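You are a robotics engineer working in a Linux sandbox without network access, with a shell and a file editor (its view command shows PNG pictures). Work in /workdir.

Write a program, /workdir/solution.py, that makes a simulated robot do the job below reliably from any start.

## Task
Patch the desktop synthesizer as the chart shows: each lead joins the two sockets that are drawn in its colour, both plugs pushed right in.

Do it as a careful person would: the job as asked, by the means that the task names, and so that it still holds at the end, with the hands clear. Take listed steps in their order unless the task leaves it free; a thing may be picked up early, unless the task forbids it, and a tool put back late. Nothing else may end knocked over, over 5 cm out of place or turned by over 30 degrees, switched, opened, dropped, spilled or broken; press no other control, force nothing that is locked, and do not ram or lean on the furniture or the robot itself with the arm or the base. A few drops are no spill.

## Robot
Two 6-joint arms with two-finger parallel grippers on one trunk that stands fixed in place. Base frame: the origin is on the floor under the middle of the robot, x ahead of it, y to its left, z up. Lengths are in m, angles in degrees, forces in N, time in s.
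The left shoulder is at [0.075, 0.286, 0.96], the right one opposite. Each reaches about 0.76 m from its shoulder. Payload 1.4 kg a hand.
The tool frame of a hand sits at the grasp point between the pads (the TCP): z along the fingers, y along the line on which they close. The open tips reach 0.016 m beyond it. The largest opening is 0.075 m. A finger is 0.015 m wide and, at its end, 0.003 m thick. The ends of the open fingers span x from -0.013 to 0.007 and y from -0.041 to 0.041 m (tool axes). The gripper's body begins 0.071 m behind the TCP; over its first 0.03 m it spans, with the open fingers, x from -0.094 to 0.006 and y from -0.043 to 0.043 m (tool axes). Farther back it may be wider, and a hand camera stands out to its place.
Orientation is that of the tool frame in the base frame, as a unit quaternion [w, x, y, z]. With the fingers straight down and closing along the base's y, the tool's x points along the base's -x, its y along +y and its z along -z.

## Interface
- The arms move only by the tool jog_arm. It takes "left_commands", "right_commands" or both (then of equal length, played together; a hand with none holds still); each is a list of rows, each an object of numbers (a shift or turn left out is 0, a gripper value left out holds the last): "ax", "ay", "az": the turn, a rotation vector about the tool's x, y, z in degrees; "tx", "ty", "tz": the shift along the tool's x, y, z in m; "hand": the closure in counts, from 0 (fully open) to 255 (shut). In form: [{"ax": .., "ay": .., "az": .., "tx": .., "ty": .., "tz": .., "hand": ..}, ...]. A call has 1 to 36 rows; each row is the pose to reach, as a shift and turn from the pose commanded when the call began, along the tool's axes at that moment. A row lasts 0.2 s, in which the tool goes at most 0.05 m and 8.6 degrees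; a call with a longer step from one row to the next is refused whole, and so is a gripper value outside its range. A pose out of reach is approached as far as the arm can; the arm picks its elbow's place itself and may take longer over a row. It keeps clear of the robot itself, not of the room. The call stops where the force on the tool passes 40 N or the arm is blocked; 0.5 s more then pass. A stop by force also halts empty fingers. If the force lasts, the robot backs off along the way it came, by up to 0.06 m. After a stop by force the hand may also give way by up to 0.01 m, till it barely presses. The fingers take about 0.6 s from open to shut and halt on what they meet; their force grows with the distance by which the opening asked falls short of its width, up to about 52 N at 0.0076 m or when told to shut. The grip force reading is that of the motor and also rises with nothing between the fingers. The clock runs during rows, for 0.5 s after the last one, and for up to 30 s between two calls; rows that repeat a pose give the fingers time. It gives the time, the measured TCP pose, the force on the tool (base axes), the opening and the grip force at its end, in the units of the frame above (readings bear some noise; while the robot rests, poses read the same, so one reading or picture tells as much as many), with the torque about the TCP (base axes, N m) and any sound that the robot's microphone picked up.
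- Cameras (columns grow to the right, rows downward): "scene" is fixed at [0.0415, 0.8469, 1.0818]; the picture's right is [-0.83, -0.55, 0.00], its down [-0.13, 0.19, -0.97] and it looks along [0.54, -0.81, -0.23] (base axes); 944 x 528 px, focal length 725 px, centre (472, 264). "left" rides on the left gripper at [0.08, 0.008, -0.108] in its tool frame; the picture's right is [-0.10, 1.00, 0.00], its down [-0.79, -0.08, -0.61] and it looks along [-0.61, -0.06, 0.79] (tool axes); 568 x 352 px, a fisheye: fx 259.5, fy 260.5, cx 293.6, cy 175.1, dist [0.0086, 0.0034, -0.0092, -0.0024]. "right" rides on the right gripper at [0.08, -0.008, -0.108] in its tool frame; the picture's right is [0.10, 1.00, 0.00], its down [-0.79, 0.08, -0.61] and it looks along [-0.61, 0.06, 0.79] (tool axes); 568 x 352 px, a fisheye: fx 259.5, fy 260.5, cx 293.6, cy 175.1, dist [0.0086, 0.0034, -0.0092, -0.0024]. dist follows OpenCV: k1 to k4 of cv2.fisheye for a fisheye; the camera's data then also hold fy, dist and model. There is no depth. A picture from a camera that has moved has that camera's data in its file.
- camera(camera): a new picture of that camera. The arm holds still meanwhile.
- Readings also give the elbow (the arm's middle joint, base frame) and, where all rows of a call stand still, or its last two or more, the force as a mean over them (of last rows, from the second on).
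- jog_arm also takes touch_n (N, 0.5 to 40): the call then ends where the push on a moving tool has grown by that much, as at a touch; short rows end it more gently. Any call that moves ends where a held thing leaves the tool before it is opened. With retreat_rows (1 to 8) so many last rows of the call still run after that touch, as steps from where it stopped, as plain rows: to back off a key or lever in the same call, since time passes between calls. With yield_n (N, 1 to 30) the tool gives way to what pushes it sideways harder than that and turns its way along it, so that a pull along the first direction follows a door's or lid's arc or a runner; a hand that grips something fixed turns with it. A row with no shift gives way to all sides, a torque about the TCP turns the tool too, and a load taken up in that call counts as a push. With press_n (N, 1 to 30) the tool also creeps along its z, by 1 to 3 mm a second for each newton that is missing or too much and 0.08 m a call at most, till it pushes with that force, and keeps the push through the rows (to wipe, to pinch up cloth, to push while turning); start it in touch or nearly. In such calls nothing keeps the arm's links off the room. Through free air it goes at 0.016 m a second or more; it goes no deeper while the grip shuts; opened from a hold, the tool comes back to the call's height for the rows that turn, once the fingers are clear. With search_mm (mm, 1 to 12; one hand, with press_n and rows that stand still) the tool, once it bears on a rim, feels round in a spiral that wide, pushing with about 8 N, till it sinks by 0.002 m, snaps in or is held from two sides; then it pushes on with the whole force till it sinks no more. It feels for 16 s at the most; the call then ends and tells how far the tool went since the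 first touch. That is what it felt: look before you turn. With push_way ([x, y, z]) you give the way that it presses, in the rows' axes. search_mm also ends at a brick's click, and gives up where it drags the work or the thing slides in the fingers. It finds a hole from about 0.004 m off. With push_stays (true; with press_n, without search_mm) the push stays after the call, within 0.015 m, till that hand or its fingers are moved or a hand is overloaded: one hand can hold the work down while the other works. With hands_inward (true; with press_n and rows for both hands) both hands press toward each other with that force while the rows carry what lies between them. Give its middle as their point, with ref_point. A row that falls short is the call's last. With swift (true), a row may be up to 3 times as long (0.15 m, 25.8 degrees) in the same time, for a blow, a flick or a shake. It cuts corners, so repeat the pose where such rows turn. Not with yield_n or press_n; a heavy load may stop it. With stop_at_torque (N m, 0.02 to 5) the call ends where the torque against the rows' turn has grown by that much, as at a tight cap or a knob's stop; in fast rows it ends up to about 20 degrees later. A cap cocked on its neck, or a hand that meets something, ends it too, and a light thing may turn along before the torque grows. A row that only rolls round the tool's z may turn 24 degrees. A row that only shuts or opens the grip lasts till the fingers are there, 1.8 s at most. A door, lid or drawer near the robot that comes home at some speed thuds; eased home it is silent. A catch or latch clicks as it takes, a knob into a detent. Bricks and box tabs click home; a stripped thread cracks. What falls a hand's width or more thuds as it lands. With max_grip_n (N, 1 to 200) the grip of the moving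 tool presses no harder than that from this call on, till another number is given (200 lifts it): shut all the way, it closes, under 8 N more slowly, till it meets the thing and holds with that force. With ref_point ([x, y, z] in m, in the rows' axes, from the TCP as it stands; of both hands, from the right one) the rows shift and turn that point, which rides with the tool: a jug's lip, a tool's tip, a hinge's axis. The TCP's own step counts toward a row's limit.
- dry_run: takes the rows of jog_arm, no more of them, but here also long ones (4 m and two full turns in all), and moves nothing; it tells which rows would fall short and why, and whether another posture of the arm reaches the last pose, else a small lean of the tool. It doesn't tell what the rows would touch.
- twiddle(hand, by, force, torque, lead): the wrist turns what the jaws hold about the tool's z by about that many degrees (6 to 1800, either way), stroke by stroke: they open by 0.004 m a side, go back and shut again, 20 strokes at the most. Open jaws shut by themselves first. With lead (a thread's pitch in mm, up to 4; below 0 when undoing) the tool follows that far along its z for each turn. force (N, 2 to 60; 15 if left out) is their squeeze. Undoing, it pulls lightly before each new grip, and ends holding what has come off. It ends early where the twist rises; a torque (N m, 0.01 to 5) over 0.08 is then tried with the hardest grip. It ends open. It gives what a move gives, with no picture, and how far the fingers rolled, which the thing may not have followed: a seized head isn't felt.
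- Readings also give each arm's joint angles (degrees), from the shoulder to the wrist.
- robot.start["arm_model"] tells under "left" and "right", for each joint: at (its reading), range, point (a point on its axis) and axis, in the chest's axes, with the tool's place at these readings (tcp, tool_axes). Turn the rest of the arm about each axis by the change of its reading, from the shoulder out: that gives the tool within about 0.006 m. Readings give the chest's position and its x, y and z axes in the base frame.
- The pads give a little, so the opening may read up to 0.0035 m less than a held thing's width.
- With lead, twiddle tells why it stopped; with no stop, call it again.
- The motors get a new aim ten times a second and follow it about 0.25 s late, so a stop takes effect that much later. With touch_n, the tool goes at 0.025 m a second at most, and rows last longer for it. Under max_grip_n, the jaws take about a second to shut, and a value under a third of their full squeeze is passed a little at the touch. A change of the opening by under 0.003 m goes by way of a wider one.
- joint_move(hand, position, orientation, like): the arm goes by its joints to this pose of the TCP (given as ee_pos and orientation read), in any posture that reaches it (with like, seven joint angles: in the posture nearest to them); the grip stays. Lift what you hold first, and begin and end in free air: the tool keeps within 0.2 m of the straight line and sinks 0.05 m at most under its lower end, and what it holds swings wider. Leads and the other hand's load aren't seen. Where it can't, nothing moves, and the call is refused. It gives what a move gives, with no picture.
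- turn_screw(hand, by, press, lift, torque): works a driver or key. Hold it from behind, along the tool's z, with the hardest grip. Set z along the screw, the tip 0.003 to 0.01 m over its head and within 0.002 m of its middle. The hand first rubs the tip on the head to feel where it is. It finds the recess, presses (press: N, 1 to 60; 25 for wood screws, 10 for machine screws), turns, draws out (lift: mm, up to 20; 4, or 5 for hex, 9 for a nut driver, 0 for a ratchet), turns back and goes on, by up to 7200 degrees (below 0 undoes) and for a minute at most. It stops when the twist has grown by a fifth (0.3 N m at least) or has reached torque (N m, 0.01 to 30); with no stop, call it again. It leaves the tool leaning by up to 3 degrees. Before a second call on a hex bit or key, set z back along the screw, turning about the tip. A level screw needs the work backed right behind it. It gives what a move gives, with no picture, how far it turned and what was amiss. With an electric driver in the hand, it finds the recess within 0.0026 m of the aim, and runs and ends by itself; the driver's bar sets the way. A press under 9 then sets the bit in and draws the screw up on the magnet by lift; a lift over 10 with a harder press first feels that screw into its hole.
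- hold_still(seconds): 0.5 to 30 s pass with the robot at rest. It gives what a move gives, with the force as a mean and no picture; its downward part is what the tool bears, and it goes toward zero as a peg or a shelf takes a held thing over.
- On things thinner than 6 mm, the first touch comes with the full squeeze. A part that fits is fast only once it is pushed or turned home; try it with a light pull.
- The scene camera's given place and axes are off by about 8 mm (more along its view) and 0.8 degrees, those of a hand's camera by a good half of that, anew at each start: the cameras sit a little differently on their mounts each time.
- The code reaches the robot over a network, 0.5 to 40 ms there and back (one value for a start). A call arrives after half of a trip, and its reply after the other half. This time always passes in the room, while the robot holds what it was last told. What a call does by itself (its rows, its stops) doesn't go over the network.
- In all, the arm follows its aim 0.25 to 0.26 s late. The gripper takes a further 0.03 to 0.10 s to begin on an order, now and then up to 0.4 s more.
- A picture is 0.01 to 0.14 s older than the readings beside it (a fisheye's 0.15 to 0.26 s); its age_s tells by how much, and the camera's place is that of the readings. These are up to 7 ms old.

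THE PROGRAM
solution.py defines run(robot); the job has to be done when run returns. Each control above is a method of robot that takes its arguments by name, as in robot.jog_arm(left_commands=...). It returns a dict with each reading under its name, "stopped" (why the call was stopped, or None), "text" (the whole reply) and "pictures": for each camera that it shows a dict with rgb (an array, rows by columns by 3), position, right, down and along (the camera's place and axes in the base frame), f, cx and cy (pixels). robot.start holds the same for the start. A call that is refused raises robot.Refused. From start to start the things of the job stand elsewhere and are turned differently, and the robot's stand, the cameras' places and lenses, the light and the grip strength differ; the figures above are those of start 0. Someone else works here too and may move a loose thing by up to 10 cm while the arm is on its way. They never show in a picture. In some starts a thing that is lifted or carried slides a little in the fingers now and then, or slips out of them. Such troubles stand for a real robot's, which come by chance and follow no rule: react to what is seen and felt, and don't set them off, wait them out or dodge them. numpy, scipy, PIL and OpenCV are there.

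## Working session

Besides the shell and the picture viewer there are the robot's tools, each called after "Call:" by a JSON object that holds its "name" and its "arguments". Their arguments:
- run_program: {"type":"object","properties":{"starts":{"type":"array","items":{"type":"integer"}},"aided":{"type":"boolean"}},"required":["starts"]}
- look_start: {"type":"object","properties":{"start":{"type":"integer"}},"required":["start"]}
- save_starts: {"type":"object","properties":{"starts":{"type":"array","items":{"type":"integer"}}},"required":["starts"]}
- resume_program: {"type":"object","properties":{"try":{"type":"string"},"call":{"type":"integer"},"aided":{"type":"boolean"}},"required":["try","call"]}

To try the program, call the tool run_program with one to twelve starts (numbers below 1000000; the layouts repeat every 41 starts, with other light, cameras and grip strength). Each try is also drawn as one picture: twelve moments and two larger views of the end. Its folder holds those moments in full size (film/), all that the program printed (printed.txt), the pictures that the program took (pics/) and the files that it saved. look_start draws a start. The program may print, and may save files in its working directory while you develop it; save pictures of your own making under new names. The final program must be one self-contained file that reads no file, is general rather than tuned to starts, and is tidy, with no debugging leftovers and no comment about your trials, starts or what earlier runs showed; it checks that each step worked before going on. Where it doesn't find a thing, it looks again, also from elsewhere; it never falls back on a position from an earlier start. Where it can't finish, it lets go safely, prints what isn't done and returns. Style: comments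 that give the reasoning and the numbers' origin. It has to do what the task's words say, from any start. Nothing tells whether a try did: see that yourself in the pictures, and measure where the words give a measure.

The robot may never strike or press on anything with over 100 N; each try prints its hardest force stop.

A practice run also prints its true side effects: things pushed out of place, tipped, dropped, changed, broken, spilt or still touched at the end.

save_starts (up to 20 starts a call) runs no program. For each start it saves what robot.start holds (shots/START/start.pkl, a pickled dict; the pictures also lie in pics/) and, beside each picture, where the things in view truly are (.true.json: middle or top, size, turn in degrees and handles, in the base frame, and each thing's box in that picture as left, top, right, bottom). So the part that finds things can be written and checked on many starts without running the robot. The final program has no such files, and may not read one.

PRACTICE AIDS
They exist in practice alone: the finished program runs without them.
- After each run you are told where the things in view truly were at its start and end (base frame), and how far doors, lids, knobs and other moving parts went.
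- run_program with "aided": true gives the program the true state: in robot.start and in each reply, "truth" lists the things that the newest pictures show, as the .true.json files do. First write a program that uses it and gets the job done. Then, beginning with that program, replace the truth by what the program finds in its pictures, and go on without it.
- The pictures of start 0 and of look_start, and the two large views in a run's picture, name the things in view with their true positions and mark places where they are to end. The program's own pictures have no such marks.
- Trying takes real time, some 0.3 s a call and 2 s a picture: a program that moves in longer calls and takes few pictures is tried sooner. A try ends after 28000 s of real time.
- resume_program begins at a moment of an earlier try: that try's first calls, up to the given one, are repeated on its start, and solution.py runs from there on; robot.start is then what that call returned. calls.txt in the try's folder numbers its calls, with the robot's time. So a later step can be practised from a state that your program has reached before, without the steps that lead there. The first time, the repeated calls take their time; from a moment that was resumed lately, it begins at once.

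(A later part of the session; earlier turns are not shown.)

```bash
cd /workdir; ls; wc -l src/* dev/*; cat src/a_geo.py src/c_arm.py
```

```text
dev
pics
runs
shots
solution.py
src
start0
tmp
   153 src/a_geo.py
   149 src/b_panel.py
   261 src/c_arm.py
   313 src/d_sight.py
   128 src/e_pin.py
   490 src/f_job.py
    17 dev/an5.py
    14 dev/an6.py
    29 dev/brief.py
     5 dev/build.sh
    10 dev/cal1.py
    18 dev/cal2.py
    27 dev/cal3.py
     7 dev/ck.sh
    18 dev/e1.py
    21 dev/e2.py
     8 dev/e3.py
    14 dev/e4.py
    16 dev/e5.py
    19 dev/e6.py
    20 dev/e7.py
    29 dev/e8.py
     3 dev/full.py
    33 dev/harness.py
    23 dev/hv.py
    11 dev/id1.py
    25 dev/lay.py
     5 dev/ldck.py
    59 dev/lib0.py
    86 dev/log.py
    10 dev/mkstate.sh
     9 dev/mv.py
     3 dev/p.sh
    25 dev/panel1.py
     8 dev/pv.py
     5 dev/q.py
     3 dev/q.sh
    15 dev/sh.py
     2 dev/state.py
    13 dev/t_chart.py
    14 dev/t_chart2.py
    27 dev/t_col.py
    23 dev/t_held.py
    10 dev/t_held2.py
     5 dev/t_held3.py
    17 dev/t_lay.py
    12 dev/t_out.py
    17 dev/t_out2.py
     8 dev/t_panel.py
     8 dev/t_pick.py
    17 dev/t_plug.py
    14 dev/t_reach.py
    12 dev/t_reach2.py
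    14 dev/t_view.py
    37 dev/tips.py
    33 dev/u.py
    74 dev/vis0.py
    39 dev/x1.py
    23 dev/x2.py
    26 dev/x3.py
    26 dev/x4.py
    13 dev/x5.py
    27 dev/x6.py
    15 dev/xs.py
  2615 total
import itertools

import cv2
import numpy as np

# ---------------------------------------------------------------- geometry

UP = np.array([0.0, 0.0, 1.0])
DEG = np.pi / 180


def unit(v):
    return v / (np.linalg.norm(v, axis=-1, keepdims=True) + 1e-12)


def turn(w):
    """Rotation matrix of a rotation vector (rad)."""
    return cv2.Rodrigues(np.asarray(w, float))[0]


def turn_of(R):
    """Rotation vector (rad) of a rotation matrix."""
    v = np.array([R[2, 1] - R[1, 2], R[0, 2] - R[2, 0], R[1, 0] - R[0, 1]]) / 2
    s, c = np.linalg.norm(v), (np.trace(R) - 1) / 2
    if s < 1e-6 and c < 0:
        return cv2.Rodrigues(R)[0].ravel()
    return v * (np.arctan2(s, c) / s if s > 1e-12 else 1)


def frame(columns):
    """The rotation nearest to three rounded axes."""
    u, _, v = np.linalg.svd(np.array(columns, float).T)
    return u @ v


def quat_frame(q):
    q = unit(np.array(q, float))
    return turn(unit(q[1:]) * 2 * np.arctan2(np.linalg.norm(q[1:]), q[0]))


def heading(a):
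    return np.array([np.cos(a), np.sin(a), 0.0])


def azimuth(v):
    return np.arctan2(v[1], v[0])


def wrap(a):
    return (a + np.pi) % (2 * np.pi) - np.pi


def flat(v):
    return v * np.array([1.0, 1.0, 0.0])


def hand_frame(side, lean=0.0):
    """Fingers down, the camera toward azimuth `side`. With lean > 0 the fingers point away
    from the camera's side, which lowers the camera."""
    x = heading(side)
    return np.array([x, np.cross(-UP, x), -UP]).T @ turn([0, -lean, 0])


def sample(image, uv, fill=np.nan):
    """Image values at sub-pixel places (..., 2); `fill` outside the picture."""
    places = np.clip(uv, -99, 9999).astype(np.float32).reshape(-1, uv.shape[-2], 2)
    parts = [cv2.remap(image, places[i:i + 30000], None, cv2.INTER_LINEAR, borderValue=(fill,) * 4)
             for i in range(0, len(places), 30000)]
    return np.concatenate(parts).reshape(uv.shape[:-1] + image.shape[2:])


def peaks(rows):
    """Sub-sample place of each row's maximum, and its value."""
    rows = np.nan_to_num(rows, nan=-9.0)
    i, r = np.clip(rows.argmax(1), 1, rows.shape[1] - 2), np.arange(len(rows))
    a, b, c = rows[r, i - 1], rows[r, i], rows[r, i + 1]
    return i + np.clip(0.5 * (a - c) / np.minimum(a - 2 * b + c, -1e-6), -1, 1), b


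def robust_fit(residuals, x, prior_info, scales):
    """Gauss-Newton with a prior at x = 0; residuals beyond the (shrinking) scale lose their
    weight. Returns x and its information matrix."""
    for scale in scales:
        r = residuals(x)
        J = np.stack([(residuals(x + 1e-5 * e) - r) / 1e-5 for e in np.eye(len(x))], 1)
        w = 1 / (scale * (1 + (r / scale) ** 2)) ** 2
        info = J.T @ (J * w[:, None]) + prior_info
        x = x - np.linalg.solve(info, J.T @ (w * r) + prior_info @ x)
    return x, info


class View:
    """A picture with its lens and its camera's pose (axes R as columns, place C)."""

    def __init__(self, picture):
        self.rgb = np.asarray(picture["rgb"])
        self.f = np.array([picture["f"], picture.get("fy", picture["f"])])
        self.c = np.array([picture["cx"], picture["cy"]])
        self.dist = picture["dist"] if picture.get("model") == "fisheye" else None
        self.R = frame([picture["right"], picture["down"], picture["along"]])
        self.C = np.array(picture["position"], float)
        # The offset of 12 keeps the grain of black parts from looking like contrast.
        self.grey = cv2.cvtColor(self.rgb, cv2.COLOR_RGB2GRAY).astype(np.float32) + 12
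        self.log = np.log(self.grey)
        self.white = None                     # the camera's colour for grey
        self.hand = self.opening = None       # of the gripper that carries the camera

    def _bend(self, angle):
        k, t = self.dist, np.minimum(angle * angle, 1.8)
        return 1 + t * (k[0] + t * (k[1] + t * (k[2] + t * k[3])))

    def pixel(self, points, R=None, C=None):
        X = (points - (self.C if C is None else C)) @ (self.R if R is None else R)
        if self.dist is None:
            return self.c + self.f * X[..., :2] / np.maximum(X[..., 2:], 1e-3)
        r = np.hypot(X[..., 0], X[..., 1]) + 1e-12
        angle = np.arctan2(r, X[..., 2])
        return self.c + self.f * X[..., :2] * (angle * self._bend(angle) / r)[..., None]

    def ray(self, uv):
        m = (np.asarray(uv, float) - self.c) / self.f
        if self.dist is None:
            return unit(np.concatenate([m, np.ones_like(m[..., :1])], -1)) @ self.R.T
        angle = bent = np.linalg.norm(m, axis=-1, keepdims=True)
        for _ in range(4):
            angle = bent / self._bend(angle)
        return np.concatenate([unit(m) * np.sin(angle), np.cos(angle)], -1) @ self.R.T

    def shows(self, points):
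        """Which points lie within the picture and not behind the camera's own gripper. The
        fingers' faces toward it lie at x = 0.007 and widen by 0.7 mm for each mm from the tip."""
        uv = np.abs(self.pixel(points) - self.c)
        inside = (uv < self.c - 7).all(-1)
        if self.hand is None:
            return inside
        p, R = self.hand
        eye, far = (self.C - p) @ R, (points - p) @ R
        share = (eye[0] - 0.007) / np.maximum(eye[0] - far[..., 0], 1e-6)
        _, y, z = np.moveaxis(eye + share[..., None] * (far - eye), -1, 0)
        beside = np.abs(y) - self.opening / 2
        finger = (z < 0.02) & (beside > -0.004) & (beside < 0.02 - 0.7 * z)
        return inside & (np.linalg.norm(uv, axis=-1) < 265) & ~((share < 1) & (finger | (z < -0.04)))

    def on_level(self, uv, z):
        d = self.ray(uv)
        return self.C + d * ((z - self.C[2]) / np.minimum(d[..., 2:], -1e-3))


def ground_grid(centre, reach, cell):
    """Points of a level square round `centre`; columns run along x, rows along y."""
    steps = np.arange(-round(reach / cell), round(reach / cell) + 1) * cell
    x, y = np.meshgrid(steps, steps)
    return centre + np.stack([x, y, 0 * x], -1)


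# ---------------------------------------------------------------- an arm

OPEN = 0.075
FINGER_CORNER = np.array([[0.0065, -0.039, 0.015], [0.0065, 0.039, 0.015]])   # open tips, as seen
# A joint trails its command by about this much (friction over stiffness), shoulder to wrist.
PLAY = np.array([0.33, 0.58, 0.45, 0.36, 0.42, 0.42]) * DEG
STIFFNESS = np.array([80.0, 80, 80, 10, 10, 10])      # N m per radian of a joint's lag
# Calibration state: steady joint offsets, backlash, camera mount (turn, shift), base shift.
OFFSETS, BACKLASH, MOUNT_TURN, MOUNT_SHIFT, BASE = (slice(*s) for s in
                                                    ((0, 6), (6, 12), (12, 15), (15, 18), (18, 21)))
BACKLASH_SIGMA = 0.25 * DEG


class Trouble(Exception):
    """A step did not work out; the caller looks again and tries anew."""


class Arm:
    """One arm with its hand camera.

    The readings come from the motors and are off by degrees, so every picture that shows the
    panel updates a Kalman filter of the joints' offsets and the camera's mount. All poses
    that this class takes and gives are true ones, in the frame in which the panel was found."""

    def __init__(self, robot, name):
        self.robot, self.name = robot, name
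        start = robot.start
        model = start["arm_model"][name]
        chest, axes = np.array(start["chest position"]), frame(start["chest axes"])
        self.moving = [i for i, (low, high) in enumerate(model["range"]) if high > low]
        self.q0 = np.array(model["at"])[self.moving] * DEG
        self.limits = np.array(model["range"])[self.moving] * DEG
        self.points = np.array(model["point"])[self.moving] @ axes.T + chest
        self.axes = unit(np.array(model["axis"])[self.moving] @ axes.T)
        self.p0, self.R0 = axes @ model["tcp"] + chest, axes @ frame(model["tool_axes"])
        self.x = np.zeros(21)
        self.cov = np.diag(np.r_[[2 * DEG] * 6, [BACKLASH_SIGMA] * 6, [0.5 * DEG] * 3,
                                 [0.004] * 3, [0.012] * 3] ** 2)
        self.q, self.white, self.heard = self.q0, None, ""
        self.take(start)
        self.aim = self.q.copy()          # the joint angles last commanded
        camera = View(start["pictures"][name])
        p, R = self.forward(self.q)[:2]
        self.mount = R.T @ camera.R, R.T @ (camera.C - p)

    # -- kinematics

    def forward(self, q):
        """TCP place and frame at joint angles q, with the joints' axes and points."""
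        R, t, axes, points = np.eye(3), np.zeros(3), [], []
        for axis, point, angle in zip(self.axes, self.points, q - self.q0):
            axes.append(R @ axis)
            points.append(R @ point + t)
            R = R @ turn(axis * angle)
            t = points[-1] - R @ point
        return R @ self.p0 + t, R @ self.R0, np.array(axes), np.array(points)

    def inverse(self, p, R, q):
        for _ in range(30):
            p1, R1, axes, points = self.forward(q)
            error = np.r_[p - p1, turn_of(R @ R1.T)]
            if np.abs(error).max() < 1e-5:
                return q
            J = np.vstack([np.cross(axes, p1 - points).T, axes.T])
            step = np.linalg.solve(J.T @ J + 1e-6 * np.eye(6), J.T @ error)
            q = q + step * min(1, 0.5 / np.abs(step).max())
        return None

    def pose(self, q=None):
        p, R = self.forward((self.q if q is None else q) + self.x[OFFSETS] + self.x[BACKLASH])[:2]
        return p + self.x[BASE], R

    def jacobian(self, point, q=None):
        """How a point of the hand (tool frame) shifts and turns with each joint."""
        p, R, axes, points = self.forward((self.q if q is None else q) + self.x[OFFSETS])
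        return np.vstack([np.cross(axes, p + R @ point - points).T, axes.T])

    def joints_for(self, p, R, margin=3 * DEG, near=None):
        """The readings at which the hand truly has this pose, or None if out of reach."""
        if near is None:      # an elbow-up posture that faces the place
            swing = azimuth(p - self.points[0])
            roll = wrap(azimuth(R[:, 0] - R[:, 2] * R[2, 0]) - swing - np.pi)
            near = np.array([swing * self.axes[0, 2], 0.7, 1.4, 0.9, np.pi / 2,
                             np.clip(roll * np.sign(self.axes[5, 2]), -2, 2)])
        offset = self.x[OFFSETS] + self.x[BACKLASH]
        q = self.inverse(p - self.x[BASE], R, near + offset)
        if q is None:
            return None
        q = q - offset
        # Under 20 degrees the elbow is so straight that small moves swing it widely.
        inside = (q > self.limits[:, 0] + margin).all() and (q < self.limits[:, 1] - margin).all()
        return q if inside and q[2] > 20 * DEG else None

    # -- readings and calibration

    def take(self, reply, loaded=False):
        name = self.name
        angles = np.array(reply[name + "_joint angles"])[self.moving] * DEG
        q = self.inverse(np.array(reply[name + "_ee_pos"]), quat_frame(reply[name + "_orientation"]), angles)
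        q = angles if q is None else q
        # What is known of a joint's backlash fades as the joint travels or its load changes.
        keep = np.ones(21)
        keep[BACKLASH] = np.exp(-np.abs(q - self.q) / (4 * DEG) - 0.3 * loaded)
        self.x, self.cov = self.x * keep, self.cov * np.outer(keep, keep)
        self.cov += np.diag((1 - keep ** 2) * BACKLASH_SIGMA ** 2)
        self.q, self.opening = q, reply[name + "_opening"]
        self.force = np.array(reply[name + "_force"])

    def place_camera(self, view):
        """Sets the view's pose from the calibration; returns its Jacobian in the state."""
        p, R, axes, points = self.forward(self.q + self.x[OFFSETS] + self.x[BACKLASH])
        C = p + R @ (self.mount[1] + self.x[MOUNT_SHIFT])
        view.R, view.C = R @ turn(self.x[MOUNT_TURN]) @ self.mount[0], C + self.x[BASE]
        view.hand, view.opening = (p + self.x[BASE], R), self.opening
        H = np.zeros((6, 21))
        H[:, OFFSETS] = H[:, BACKLASH] = np.vstack([axes.T, np.cross(axes, C - points).T])
        H[:3, MOUNT_TURN], H[3:, MOUNT_SHIFT], H[3:, BASE] = R, R, np.eye(3)
        return H

    def register(self, view, panel, seen=None):
        """Calibrates on the panel, beginning where find_panel has `seen` it. Returns whether the
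        view agrees with the panel's place, or None if it shows too little of it."""
        H = self.place_camera(view)
        cov = H @ self.cov @ H.T
        if seen is None:
            x, info, share = track_panel(view, panel, cov, (9, 4, 2.5))
        else:
            x = np.r_[UP * wrap(panel.yaw - seen.yaw), panel.world(seen.local(view.C)) - view.C]
            x, info, share = track_panel(view, panel, cov, (18, 9, 4, 2.5), x)
        if share is None or share < (0.4 if seen is None else 0.6):      # cables hide some edges
            return None if share is None else False
        gain = self.cov @ H.T @ np.linalg.inv(cov)
        self.x = self.x + gain @ x
        self.cov = self.cov - gain @ (cov - np.linalg.inv(info)) @ gain.T
        self.place_camera(view)
        return True

    def picture(self):
        view = View(self.robot.camera(camera=self.name)["pictures"][self.name])
        view.white = self.white
        self.place_camera(view)
        return view

    def register_fingers(self, views):
        """Calibrates the mount on the open fingertips. They stay dark in every view while the
        background changes, so the brightest of the views shows them cleanly."""
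        view, bright = views[0], np.max([v.grey for v in views], 0)

        def expected(x):
            R, C = turn(x[MOUNT_TURN]) @ self.mount[0], self.mount[1] + x[MOUNT_SHIFT]
            return view.pixel(FINGER_CORNER, R, C).ravel()

        seen = [finger_corner(bright, uv) for uv in expected(self.x).reshape(2, 2)]
        if any(s is None for s in seen):
            return False
        H = np.stack([(expected(self.x + 1e-5 * e) - expected(self.x)) / 1e-5 for e in np.eye(21)], 1)
        error, spread = np.ravel(seen) - expected(self.x), H @ self.cov @ H.T + 0.5 ** 2 * np.eye(4)
        if error @ np.linalg.solve(spread, error) > 40:
            return False
        gain = self.cov @ H.T @ np.linalg.inv(spread)
        self.x, self.cov = self.x + gain @ error, self.cov - gain @ H @ self.cov
        return True

    # -- motion

    def commands(self, path, opening=None):
        """Joint readings as rows: shifts and turns from the pose last commanded."""
        p0, R0 = self.forward(self.aim)[:2]
        rows = []
        for q in path:
            p, R = self.forward(q)[:2]
            values = np.r_[(p - p0) @ R0, turn_of(R0.T @ R) / DEG].tolist()
            rows.append(dict(zip(("tx", "ty", "tz", "ax", "ay", "az"), values)))
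            if opening is not None:
                rows[-1]["hand"] = int(round(255 * (1 - opening / OPEN)))
        return {self.name + "_commands": rows}

    def play(self, path, opening=None, pressing=False, **options):
        """Commands a list of joint readings as rows; long steps are split to fit a row. An arm
        that is `pressing` may be stopped as blocked, which only ends the press."""
        rows, last, self.heard = [], self.aim, ""
        for q in path:
            (p0, R0), (p1, R1) = self.forward(last)[:2], self.forward(q)[:2]
            n = int(max(np.linalg.norm(p1 - p0) / 0.036, np.linalg.norm(turn_of(R0.T @ R1)) / (6.5 * DEG),
                        np.abs(q - last).max() / (8 * DEG))) + 1
            rows += list(np.linspace(last, q, n + 1)[1:])
            last = q
        for first in range(0, len(rows), 36):
            part = rows[first:first + 36]
            reply = self.robot.jog_arm(**self.commands(part, opening), **options)
            self.take(reply, pressing)
            self.aim = part[-1]
            self.heard += reply["text"]
            if reply["stopped"] or "out of reach" in reply["text"]:
                self.aim = self.q.copy()
                if pressing:
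                    return
                raise Trouble("the %s arm was stopped: %s" % (self.name, reply["stopped"] or "out of reach"))

    def line(self, q, p, R, step):
        """Joint readings along the straight way from q to a pose. The hand turns as it would
        if the joints went evenly, which keeps the wrist within its range."""
        goal = self.joints_for(p, R, 1.2 * DEG)
        if goal is None:
            raise Trouble("the %s arm cannot reach %s" % (self.name, np.round(p, 3)))
        p0 = self.pose(q)[0]
        n = int(max(np.linalg.norm(p - p0) / step, np.abs(goal - q).max() / (7 * DEG))) + 1
        path = []
        for a in np.arange(1, n + 1) / n:
            even = q + a * (goal - q)
            straight = self.joints_for(p0 + a * (p - p0), self.pose(even)[1], 1.2 * DEG, even)
            path.append(even if straight is None else straight)
        return path

    def path(self, poses, step):
        """Joint commands straight through the poses (place, frame), `step` metres a row. Each
        joint's command leads it by its play, so that it comes to rest at the goal."""
        path = [self.q]
        for p, R in poses:
            path += self.line(path[-1], p, R, step)
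        return [q + PLAY * np.clip((q - before) / (0.15 * DEG), -1, 1) for before, q in zip(path, path[1:])]

    def allows(self, *poses, then=()):
        """Whether the way through these poses, and `then` these joint commands, are in reach and
        keep off the robot itself."""
        try:
            path = self.path(poses, 0.06)
        except Trouble:
            return False
        path = path[::-1][::len(path) // 30 + 1][::-1] + list(then)
        return "fall short" not in self.robot.dry_run(**self.commands(path))["text"]

    def move(self, *poses, opening=None, step=0.03, free=True):
        path = self.path(poses, step)
        self.play(path + path[-1:] * (2 if len(path) > 2 else 1), opening)
        if free:
            # The robot does not tell its command. What is missed in free air is partly chance
            # and partly an error in the command as it is reckoned here.
            missed = self.joints_for(*poses[-1], 0, self.q) - self.q
            self.aim = self.q + np.clip(self.aim - self.q - 0.35 * missed, -2.5 * PLAY, 2.5 * PLAY)

    def grip(self, opening, force=200):
        self.play([self.aim] * 2, opening, pressing=True, max_grip_n=force)


def finger_corner(grey, uv):
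    """The top end of a dark finger within some 20 px of uv, or None."""
    zoom, x0, y0 = 6, int(uv[0]) - 24, int(uv[1]) - 22
    patch = cv2.resize(grey[y0:y0 + 48, x0:x0 + 48], None, fx=zoom, fy=zoom, interpolation=cv2.INTER_CUBIC)
    dark, bright = np.percentile(patch, 4), np.percentile(patch[:30 * zoom], 35)
    _, labels, stats, _ = cv2.connectedComponentsWithStats((patch < (dark + bright) / 2).astype(np.uint8))
    top, height = stats[:, cv2.CC_STAT_TOP], stats[:, cv2.CC_STAT_HEIGHT]
    fingers = 1 + np.flatnonzero(((top + height == len(patch)) & (top > 0) & (height > 6 * zoom))[1:])
    if bright < 1.6 * dark or len(fingers) != 1:
        return None
    columns = np.flatnonzero(labels[top[fingers[0]] + 3 * zoom] == fingers[0])
    if not 3 * zoom < len(columns) < 11 * zoom:
        return None
    return np.array([x0 + (columns.mean() + 0.5) / zoom - 0.5, y0 + top[fingers[0]] / zoom - 0.5])
```

```bash
cd /workdir; cat src/f_job.py
```

```text
# ---------------------------------------------------------------- the job

NARROW = 0.022       # opening round a plug: its neighbours may lie only 25 mm beside it
# Where a lying plug's middle is in the tool frame, with the fingertips on the table.
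LYING = np.array([-0.001, 0.0, 0.016 - RADIUS])
PIVOT = np.array([-0.009, 0.0, 0.011])      # in a light grip it turns about this point of the pads
# Where it then sits once it has been brushed upright against a cheek.
UPRIGHT = np.array([-0.008, 0.0, 0.015, 30 * DEG, 0.0])
SPREAD = np.array([0.004, 0.001, 0.005, 8 * DEG, 2.5 * DEG])
STAND = (0.2, 0.83)      # x and z of the front edge of the robot's stand, with 3 cm to spare
# Corners of the fingers (slightly open), of the gripper's body and of the camera, tool frame.
HAND = np.array([(x, s * y, z) for back, y, z in ((-0.008, 0.014, 0.015), (-0.028, 0.022, -0.005),
                                                  (-0.048, 0.033, -0.025), (-0.094, 0.05, -0.071))
                 for x in (back, back / 2, 0.007) for s in (-1, 0, 1)] + [(0.09, 0, -0.09)])


class Job:
    """The leads lie flat, the sockets face up, and only the left arm reaches all of them. So
    the right arm hands far leads over by way of the table, and the left arm tips each plug up
    between its fingers, against a cheek of the case, before it inserts it."""

    def __init__(self, robot):
        self.robot = robot
        self.left, self.right = Arm(robot, "left"), Arm(robot, "right")
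        self.seated = {}                            # socket: colour of the plug in it
        self.seen = {colour: [] for colour in HUES}     # loose plugs as last seen
        self.expected = {colour: [] for colour in HUES}     # and where they were last left
        self.parked = set()

    # -- moving about

    def route(self, arm, p, R):
        """The poses on the way to one in free air, over the top of the plugs and their loops."""
        self.make_room(arm)
        p0, R0 = arm.pose()
        if np.linalg.norm(flat(p - p0)) < 0.04 and np.linalg.norm(turn_of(R @ R0.T)) < 30 * DEG:
            return [(p, R)]
        near_case = self.panel.gap(np.linspace(p0, p, 12)).min() < 0.1
        level = self.panel.table + (0.15 if near_case else 0.07)
        return self.above(arm, p0, R0, level) + self.above(arm, p, R, level) + [(p, R)]

    def travel(self, arm, p, R, opening=None):
        arm.move(*self.route(arm, p, R), opening=opening)

    def above(self, arm, p, R, level):
        """The pose raised to that level, as a list that is empty if it needs no raising. Where
        the wrist cannot keep its attitude so high, the fingers lean outward."""
        if p[2] >= level:
            return []
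        outward = np.cross(-UP, unit(flat(p - arm.points[0])))
        for z in np.linspace(level, p[2], 5):
            for lean in np.array([0, 10, 20, 30, 45]) * DEG:
                pose = np.r_[p[:2], z], turn(outward * lean) @ R
                if arm.joints_for(*pose) is not None:
                    return [pose]
        return []

    def make_room(self, arm):
        """Parks the other arm on its own side, high above the table."""
        other = self.right if arm is self.left else self.left
        if other not in self.parked:
            self.park(other)
        self.parked.discard(arm)

    def park(self, arm):
        side = np.sign(arm.points[0][1])
        p = np.array([0.30, 0.42 * side, self.panel.table + 0.28])
        rise = self.above(arm, *arm.pose(), self.panel.table + 0.2)
        arm.move(*rise, (p, hand_frame(azimuth(arm.points[0] - p), 15 * DEG)))
        self.parked.add(arm)

    # -- looking

    def view_pose(self, arm, target, distance, swivel=0.0, lean=10 * DEG):
        """A pose from which the camera has the target just above the fingers, or None."""
        for more in np.arange(0, 61, 10) * DEG:
            R = hand_frame(azimuth(arm.points[0] - target) + swivel, lean + more)
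            eye = target - R @ [-np.sin(22 * DEG), 0, np.cos(22 * DEG)] * distance
            p = eye - R @ arm.mount[1]
            if eye[0] > 0.19 and arm.joints_for(p, R) is not None:     # clear of the robot's stand
                return p, R
        return None

    def look(self, arm):
        """A picture, calibrated on the panel if that shows. Follows the panel if it was moved."""
        view = arm.picture()
        view.on_panel = arm.register(view, self.panel)
        if view.on_panel is False:
            seen = find_panel(view, self.panel.centre, 0.13, self.panel.yaw + np.arange(-30, 31, 4) * DEG)
            if seen is not None and np.abs(seen.world(SOCKETS) - self.panel.world(SOCKETS)).max() > 0.01:
                note("panel moved", seen.centre - self.panel.centre)
                self.panel = Panel(np.r_[seen.centre[:2], self.panel.centre[2]], seen.yaw)
            elif seen is not None:
                view.on_panel = arm.register(view, self.panel, seen)
        return view

    def sockets_of(self, colour):
        return [k for k, c in self.seated.items() if c == colour]

    def note_plugs(self, view, colour):
        found = find_plugs(view, self.panel, colour, self.sockets_of(colour))
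        if found:
            self.seen[colour] = found
        return found

    def overview(self, arm, target):
        """Looks at a part of the table and notes what lies there."""
        pose = self.view_pose(arm, np.r_[target[:2], self.panel.table], 0.28, lean=-12 * DEG)
        if pose is None:
            return None
        self.travel(arm, *pose, opening=OPEN)
        view = self.look(arm)
        self.map.update(view, self.panel)
        return view

    def search(self, colour):
        """Looks over the table until a loose plug of this colour shows that a hand can grip:
        first where one is expected, then round the case, then among the leads."""
        self.seen[colour], found = [], []
        round_case = [self.panel.world([x, y, 0]) for x, y in ((0, -0.13), (-0.2, -0.06), (0.2, -0.06), (0, 0.03))]
        if self.sockets_of(colour):
            sights = [(self.left, target) for target in self.expected[colour] + round_case]
        else:
            leads = [np.array([x, y, 0]) for x, y in ((0.3, -0.15), (0.32, 0.0), (0.32, -0.33), (0.55, -0.15))]
            sights = [(self.left if t[1] > 0.05 else self.right, t) for t in self.expected[colour] + leads + round_case]
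        for arm, target in sights:
            view = self.overview(arm, target)
            found = found if view is None else self.note_plugs(view, colour)
            if any(self.can_grip(*grip) for grip in self.grips(colour, found)):
                return

    def recalibrate(self, arm, view):
        """Calibrates on a view in which the panel may lie centimetres off."""
        seen = find_panel(view, self.panel.centre, 0.068, self.panel.yaw + np.arange(-9, 10, 3) * DEG,
                          np.arange(-0.04, 0.041, 0.01))
        return seen is not None and arm.register(view, self.panel, seen)

    def calibrate(self, arm, sights):
        """Views of the panel from several sides: (place on it, distance, swivel, lean)."""
        views = []
        for place, distance, swivel, lean in sights:
            pose = self.view_pose(arm, self.panel.world([*place, 0]), distance, swivel * DEG, lean * DEG)
            if pose is None:
                continue
            self.travel(arm, *pose, opening=OPEN)
            view = arm.picture()
            if (views and arm.register(view, self.panel)) or self.recalibrate(arm, view):
                views.append(view)
        if len(views) < 2:
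            raise Trouble("the %s camera does not find the panel" % arm.name)
        arm.register_fingers(views)
        arm.white = table_white(views, self.panel)
        for view in views:
            view.white = arm.white
            self.map.update(view, self.panel)

    def survey(self):
        scene = View(self.robot.start["pictures"]["scene"])
        self.panel = find_panel(scene, np.array([0.58, 0.2, 0.78]), 0.35, np.arange(-150, -29, 5) * DEG)
        scene.white = table_white([scene], self.panel)
        self.chart = read_chart(scene, self.panel)
        note("chart:", self.chart)
        self.map = TableMap(self.panel)
        self.calibrate(self.left, [((0.03, -0.04), 0.28, 0, 15), ((0.12, -0.05), 0.25, 55, 20),
                                   ((0.15, -0.11), 0.23, 0, 5), ((-0.1, -0.06), 0.25, -55, 20),
                                   ((0, -0.07), 0.21, 0, 25)])
        self.calibrate(self.right, [((0.11, -0.04), 0.30, 0, 20), ((0.14, -0.06), 0.26, -45, 15),
                                    ((0.14, -0.03), 0.26, 40, 15), ((0.16, -0.08), 0.22, 0, 10)])
        view = self.overview(self.right, np.array([0.3, -0.15]))
        for colour in HUES:
            self.note_plugs(view, colour)
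            note(colour, [(p.centre.round(3), round(azimuth(p.axis) / DEG), round(p.score, 2)) for p in self.seen[colour]])

    # -- picking up and putting down

    def hand_is_clear(self, p, R):
        """Whether the gripper at this pose keeps off the case and the plugs that stand in it."""
        points = p + HAND @ R.T
        height = points[:, 2] - self.panel.centre[2]
        if ((self.panel.gap(points) < 0.006) & (height < 0.004)).any():
            return False
        return not any(((np.linalg.norm(flat(points - self.panel.world(SOCKETS[k])), axis=1) < 0.018)
                        & (height < 0.045)).any() for k in self.seated)

    def grasp_poses(self, arm, plug, facing=1):
        """The poses that grip a lying plug, its pin toward the camera (facing 1) or away."""
        for lean in np.array([0, -8, -16, 8, 16]) * DEG:
            R = hand_frame(azimuth(plug.axis * facing), lean)
            p = plug.centre - R @ LYING + 0.006 * plug.axis[2] * unit(flat(plug.axis))
            if (p[0] > 0.2 and self.hand_is_clear(p + UP * 0.004, R)
                    and all(arm.joints_for(p + UP * h, R, 4 * DEG) is not None for h in (0, 0.06))):
                yield p, R

    def can_grip(self, arm, plug, facing=1):
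        return next(self.grasp_poses(arm, plug, facing), None) is not None

    def grasp_pose(self, arm, plug, facing=1, spare=0.002):
        """The first of them that the robot allows, with some room to spare toward its stand."""
        for p, R in self.grasp_poses(arm, plug, facing):
            if arm.allows(*self.route(arm, p + UP * 0.03, R), (p - [spare, 0, 0.007 + spare], R)):
                return p, R
        return None

    def approach_pose(self, arm, pose, plug, height):
        """The grasp pose raised; near the robot it leans back till the stand hides nothing."""
        for back in np.arange(0, 25, 6) * DEG:
            w = turn(pose[1][:, 1] * back)
            p, R = plug.centre + w @ (pose[0] - plug.centre) + UP * height, w @ pose[1]
            eye, front = p + R @ arm.mount[1], plug.centre - [0.02, 0, 0]
            if (front + (eye - front) * (STAND[1] - front[2]) / (eye[2] - front[2]))[0] > STAND[0]:
                break
        return (p, R) if arm.joints_for(p, R) is not None else (pose[0] + UP * height, pose[1])

    def pick(self, arm, colour, plug, facing=1):
        """Closes in on a lying plug, looking at each height, and lifts it."""
        heights, looks = [0.06, 0.025, 0.008], 0
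        while heights:
            self.expected[colour] = [plug.centre]
            pose = self.grasp_pose(arm, plug, facing)
            if pose is None or looks > 8:
                raise Trouble("the %s plug cannot be gripped as it lies" % colour)
            self.travel(arm, *self.approach_pose(arm, pose, plug, heights[0]), opening=NARROW)
            found = self.note_plugs(self.look(arm), colour)
            looks += 1
            if not found:
                raise Trouble("the %s plug is no longer where it was" % colour)
            before, plug = plug, min(found, key=lambda f: np.linalg.norm(f.centre - plug.centre))
            moved = np.linalg.norm(flat(plug.centre - before.centre))
            if moved > 0.015 or plug.axis @ before.axis < np.cos(20 * DEG):
                heights = [0.025, 0.008] if moved < 0.03 else [0.06, 0.025, 0.008]
            else:
                heights.pop(0)
        pose = self.grasp_pose(arm, plug, facing)
        if pose is None:
            raise Trouble("the %s plug cannot be gripped as it lies" % colour)
        # The soft arm is sent 5 mm too deep, so that the fingertips surely reach the table.
        p, R = pose
        arm.move((p - UP * 0.0055, R), step=0.01, free=False)
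        arm.grip(0)
        self.seen[colour] = []
        arm.move((p + UP * 0.04, R))
        self.check_hold(arm, colour)

    def check_hold(self, arm, colour):
        """The body reads 10 mm wide in a firm grip; the cable or nothing read far less."""
        if not 0.008 < arm.opening < 0.013:
            raise Trouble("the %s hand does not hold the %s plug" % (arm.name, colour))

    def lay(self, arm, colour, hang, landing, goal):
        """Lifts the lead until its other plug hangs free, sets that down at `landing`, and pays
        the cable out on the way to the goal pose. `hang` is how far it reaches below the hand."""
        p0, R0 = arm.pose()
        level = self.panel.table + hang + 0.05
        over = np.r_[landing[:2], self.panel.table] + unit(flat(goal[1][:, 0])) * 0.05
        top = self.above(arm, over, goal[1], level)
        arm.move(*self.above(arm, p0, R0, level), step=0.02)
        arm.move(*top, step=0.015)
        self.check_hold(arm, colour)
        self.robot.hold_still(seconds=2)
        down = self.above(arm, over, goal[1], self.panel.table + hang - 0.005)
        between = 0.45 * over + 0.55 * goal[0]
        arm.move(*down, *self.above(arm, np.r_[between[:2], goal[0][2]], goal[1], self.panel.table + 0.6 * hang),
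                 goal, step=0.015)
        self.check_hold(arm, colour)

    def free_place(self, arm, colour, facing):
        """Where this arm can lay a plug so that the left hand can take it: (plug, pose)."""
        room = self.map.room(self.panel, colour)
        spots = self.map.points[::3, ::3].reshape(-1, 3)
        near = self.panel.world([CASE[0] + 0.09, -0.1, 0])
        worth = np.minimum(room(spots), 0.07) - 0.12 * np.linalg.norm(flat(spots - near), axis=1)
        for spot, way in itertools.product(spots[np.argsort(-worth)[:300]], (180, 105, -105)):
            laid = Plug(spot + UP * RADIUS, heading(way * DEG), 1)
            pose = next(self.grasp_poses(arm, laid, facing), None)
            if pose and spot[0] > 0.26 and self.can_grip(self.left, laid):
                return laid, pose
        raise Trouble("no free place for the %s lead" % colour)

    def stage(self, arm, colour, plug, facing):
        """Brings a loose lead to where the left hand can take its plug."""
        laid, (p, R) = self.free_place(arm, colour, facing)
        ways = np.array([heading(azimuth(-laid.axis) + a) for a in np.arange(-70, 71, 10) * DEG])
        room = self.map.room(self.panel, colour)
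        lanes = room(laid.centre + ways[:, None] * np.linspace(0.08, 0.24, 5)[:, None]).min(1)
        way = ways[np.argmax(np.minimum(lanes, 0.05) - 0.02 * ways @ laid.axis)]
        self.pick(arm, colour, plug, facing)
        self.lay(arm, colour, 0.335, laid.centre + 0.22 * way, (p + UP * 0.03, R))
        arm.move((p - UP * 0.001, R), step=0.01, free=False)
        arm.grip(NARROW)
        arm.move((p + UP * 0.06, R))
        self.seen[colour] = [laid]

    def grips(self, colour, plugs):
        """The ways to take one of these plugs, best first: (arm, plug, facing). A lead that is
        plugged in at one end cannot be handed over."""
        ways = [(self.left, 1)] + [(self.right, 1), (self.left, -1), (self.right, -1)] * (not self.sockets_of(colour))
        return [(arm, plug, facing) for arm, facing in ways for plug in plugs]

    def take(self, colour):
        """Gets a loose plug of this colour into the left hand, the pin toward the camera."""
        for _ in range(4):
            for looked in (False, True):
                if looked:
                    self.search(colour)
                grip = next((g for g in self.grips(colour, self.seen[colour]) if self.grasp_pose(*g, 0.008)), None)
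                if grip:
                    break
            else:
                return False
            arm, plug, facing = grip
            if arm is self.left and facing == 1:
                self.pick(arm, colour, plug)
                return True
            self.stage(arm, colour, plug, facing)
        return False

    def put_down(self, arm, colour):
        """Lays whatever the hand still holds on the free table, and lets go."""
        p, R = arm.pose()
        if arm.opening < 0.003:
            arm.grip(NARROW)
        arm.move(*self.above(arm, p, R, p[2] + 0.04), step=0.015)
        if arm.opening < 0.015:
            if self.sockets_of(colour):
                laid = self.landing_for(colour, self.sockets_of(colour)[0], 0.17)
                p, R = next(self.grasp_poses(arm, laid))
            else:
                laid, (p, R) = self.free_place(arm, colour, 1)
            self.expected[colour] = [laid.centre]
            self.travel(arm, p + UP * 0.04, R)
            arm.move((p + UP * 0.02, R), free=False)      # an upright plug then just touches
            arm.grip(NARROW)
            arm.move((p + UP * 0.07, R))

    # -- tipping up and inserting

    def tip_up(self, colour, side):
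        """Turns the held plug from across the fingers to nearly along them. The grip is eased,
        the pin's tip is set against the left (side -1) or right (1) cheek, and the hand rolls
        over it until the fingers meet the cheek too. That stop fixes the plug's angle."""
        arm = self.left

        def poses(tilt):
            """The pivot's way: so many mm beside and above the cheek's top edge, and the hand's
            lean. A cheek that is far off is reached with the fingers tilted along it."""
            for out, up, lean in ((45, 50, 22), (43, 5, 22), (38, -10, 22), (29, -12, 22), (26, -7, 19),
                                  (22, -3, 12), (18, -1, 2), (15, 0, -8), (26, 0, -8), (45, 25, 8),
                                  (45, 50, 22)):
                R = hand_frame(self.panel.yaw + (side > 0) * np.pi + side * 8 * DEG, lean * DEG)
                R = turn(self.panel.R[:, 0] * tilt) @ R
                yield self.panel.world([side * (CASE[0] + out * 1e-3), -0.058, up * 1e-3]) - R @ PIVOT, R

        for tilt in np.arange(0, 41, 5) * DEG:
            way = list(poses(tilt))
            if all(arm.joints_for(p + 0.02 * self.panel.R[:, 1], R) is not None for p, R in way):
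                break
        note("   tilt", round(tilt / DEG))
        panel = self.panel
        self.travel(arm, *way[0])
        self.look(arm)
        self.check_hold(arm, colour)
        if self.panel is not panel:
            return self.tip_up(colour, side)
        self.expected[colour] = [way[0][0]]
        arm.move(way[1])
        self.look(arm)
        arm.move(way[2])
        arm.grip(0, 1)
        # The turn takes 3 N across the pin; twice that keeps its tip from sliding up the cheek.
        J = arm.jacobian(FINGERTIP)
        push, lift = self.panel.R[:, 0] * -side @ J[:3] / STIFFNESS, np.linalg.solve(J, np.r_[UP, 0, 0, 0])
        sag = 0.0
        for (p, R), force in zip(way[3:8], (1.5, 4, 5, 6, 6)):
            goal = arm.joints_for(p, R, 0, arm.q) + force * push + sag * lift
            arm.play([*np.linspace(arm.aim, goal, 4)[1:], goal], pressing=True)
            now = arm.pose()
            sag += 0.8 * (p + R @ PIVOT - now[0] - now[1] @ PIVOT)[2]
            x, _, z = self.panel.local(now[0] + now[1] @ PIVOT) * 1e3
            note("   reached", np.round([side * x - CASE[0] * 1e3, z], 1), round(sag * 1e3), "lean %.0f" % (np.arcsin(-now[1][2, 0]) / DEG))
        arm.grip(0)
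        self.check_hold(arm, colour)
        views = []
        for poses in (way[8:10], way[10:]):
            arm.move(*poses, step=0.015)
            views.append(self.look(arm))
        held, match = find_held_plug(views, UPRIGHT, SPREAD)
        if match < 0.25 or held[3] > 46 * DEG:
            raise Trouble("the %s plug has not turned upright" % colour)
        return held

    def socket_pose(self, k, held, height, swivel=0.0):
        """The hand's pose that has the plug upright, its tip at this height over socket k."""
        R = hand_frame(self.panel.yaw - np.pi / 2 + swivel, held[3])
        R = turn(np.cross(R @ held_axis(held), -UP)) @ R
        return self.panel.world(SOCKETS[k] + UP * height) - R @ held_tip(held), R

    def swivel_for(self, k, held):
        """How far the hand turns about the plug at socket k. Near the robot the camera has to
        go aside, since even the command that makes the push must keep off the stand."""
        arm = self.left
        for swivel in np.array([0, 20, -20, 40, -40, 60, -60, 80, -80]) * DEG:
            home = self.socket_pose(k, held, -PIN, swivel)
            q = arm.joints_for(*home, 6 * DEG)
            if q is not None and arm.joints_for(*self.socket_pose(k, held, 0.06, swivel)) is not None:
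                push = -UP * 1.15 * PUSH @ arm.jacobian(held_tip(held), q)[:3] / STIFFNESS
                if arm.allows(*self.route(arm, *home), then=[q + push / 2, q + push]):
                    return swivel
        raise Trouble("socket %d is out of reach" % k)

    def landing_for(self, colour, k, reach):
        """Where the lead's other plug should come to lie: on free table, this far from socket k,
        with no standing plug in the cable's way, and pointing so that the left hand can take it."""
        room, socket = self.map.room(self.panel, colour), self.panel.world(SOCKETS[k])
        others = self.panel.world(SOCKETS[[j for j in self.seated if j != k]])
        best = (-1, None)
        for a in np.arange(-190, 11, 6) * DEG:
            way = heading(self.panel.yaw + a)
            laid = Plug(np.r_[(socket + way * reach)[:2], self.panel.table + RADIUS], way, 1)
            lane = socket + way * np.linspace(0.03, 0.12, 10)[:, None]
            clear = np.linalg.norm(flat(lane[:, None] - others), axis=-1).min(initial=0.05)
            worth = min(room(laid.centre[None])[0], self.panel.gap(laid.centre) - 0.04, 0.08) + 0.6 * clear
            if worth > best[0] and all(self.can_grip(self.left, Plug(laid.centre, turn(UP * d) @ way, 1))
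                                       for d in np.array([0, -20, 20]) * DEG):
                best = (worth, laid)
        if best[1] is None:
            raise Trouble("no free place for the %s lead" % colour)
        return best[1]

    def insert(self, colour, k, held, swivel):
        arm, panel, views = self.left, self.panel, []
        self.expected[colour] = self.expected[colour][-1:] + [panel.world(SOCKETS[k])]
        for height in (0.055, 0.03):
            self.travel(arm, *self.socket_pose(k, held, height, swivel))
            views.append(self.look(arm))
            self.check_hold(arm, colour)
            if self.panel is not panel:
                return self.insert(colour, k, held, self.swivel_for(k, held))
        # It may have slid in the fingers on the way.
        held, match = find_held_plug(views, held, SPREAD * [0.8, 1, 0.8, 0.3, 1])
        if match < 0.3:
            raise Trouble("the %s plug has turned in the fingers" % colour)
        arm.move(self.socket_pose(k, held, 0.025, swivel))
        pin = Pin(arm, panel, k, held)
        pin.measure()
        pin.find_hole()
        pin.push_home()
        self.seated[k] = colour
        self.back_off()

    def back_off(self):
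        """Lets go of a seated plug and draws the fingers back, away from its cable."""
        arm = self.left
        arm.grip(NARROW)
        p, R = arm.pose()
        arm.move((p - R[:, 2] * 0.03 + UP * 0.015, R), (p - R[:, 2] * 0.06 + UP * 0.05, R), step=0.015, free=False)
        self.look(arm)

    def plug_in(self, colour, k):
        """Seats a loose plug of this colour in socket k."""
        if not self.take(colour):
            raise Trouble("no %s plug found that can be gripped" % colour)
        fixed = self.sockets_of(colour)
        # A lead that is plugged in reaches only the nearer cheek.
        held = self.tip_up(colour, np.sign(SOCKETS[fixed[0]][0]) if fixed else 1)
        swivel = self.swivel_for(k, held)
        if not fixed:
            landing = self.landing_for(colour, k, 0.21).centre
            self.lay(self.left, colour, 0.25, landing, self.socket_pose(k, held, 0.055, swivel))
            self.expected[colour] = [landing]
        self.insert(colour, k, held, swivel)

    def patch(self, colour):
        troubles = 0
        while troubles < 6 and len(self.sockets_of(colour)) < 2:
            try:
                self.plug_in(colour, next(k for k in self.chart[colour] if k not in self.seated))
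            except Trouble:
                troubles += 1
                for arm in (self.left, self.right):
                    if arm not in self.parked:
                        self.put_down(arm, colour)
                self.seen[colour] = []

    def run(self):
        self.survey()
        for colour in sorted(self.chart, key=self.chart.get):
            self.patch(colour)
        self.park(self.left)
```

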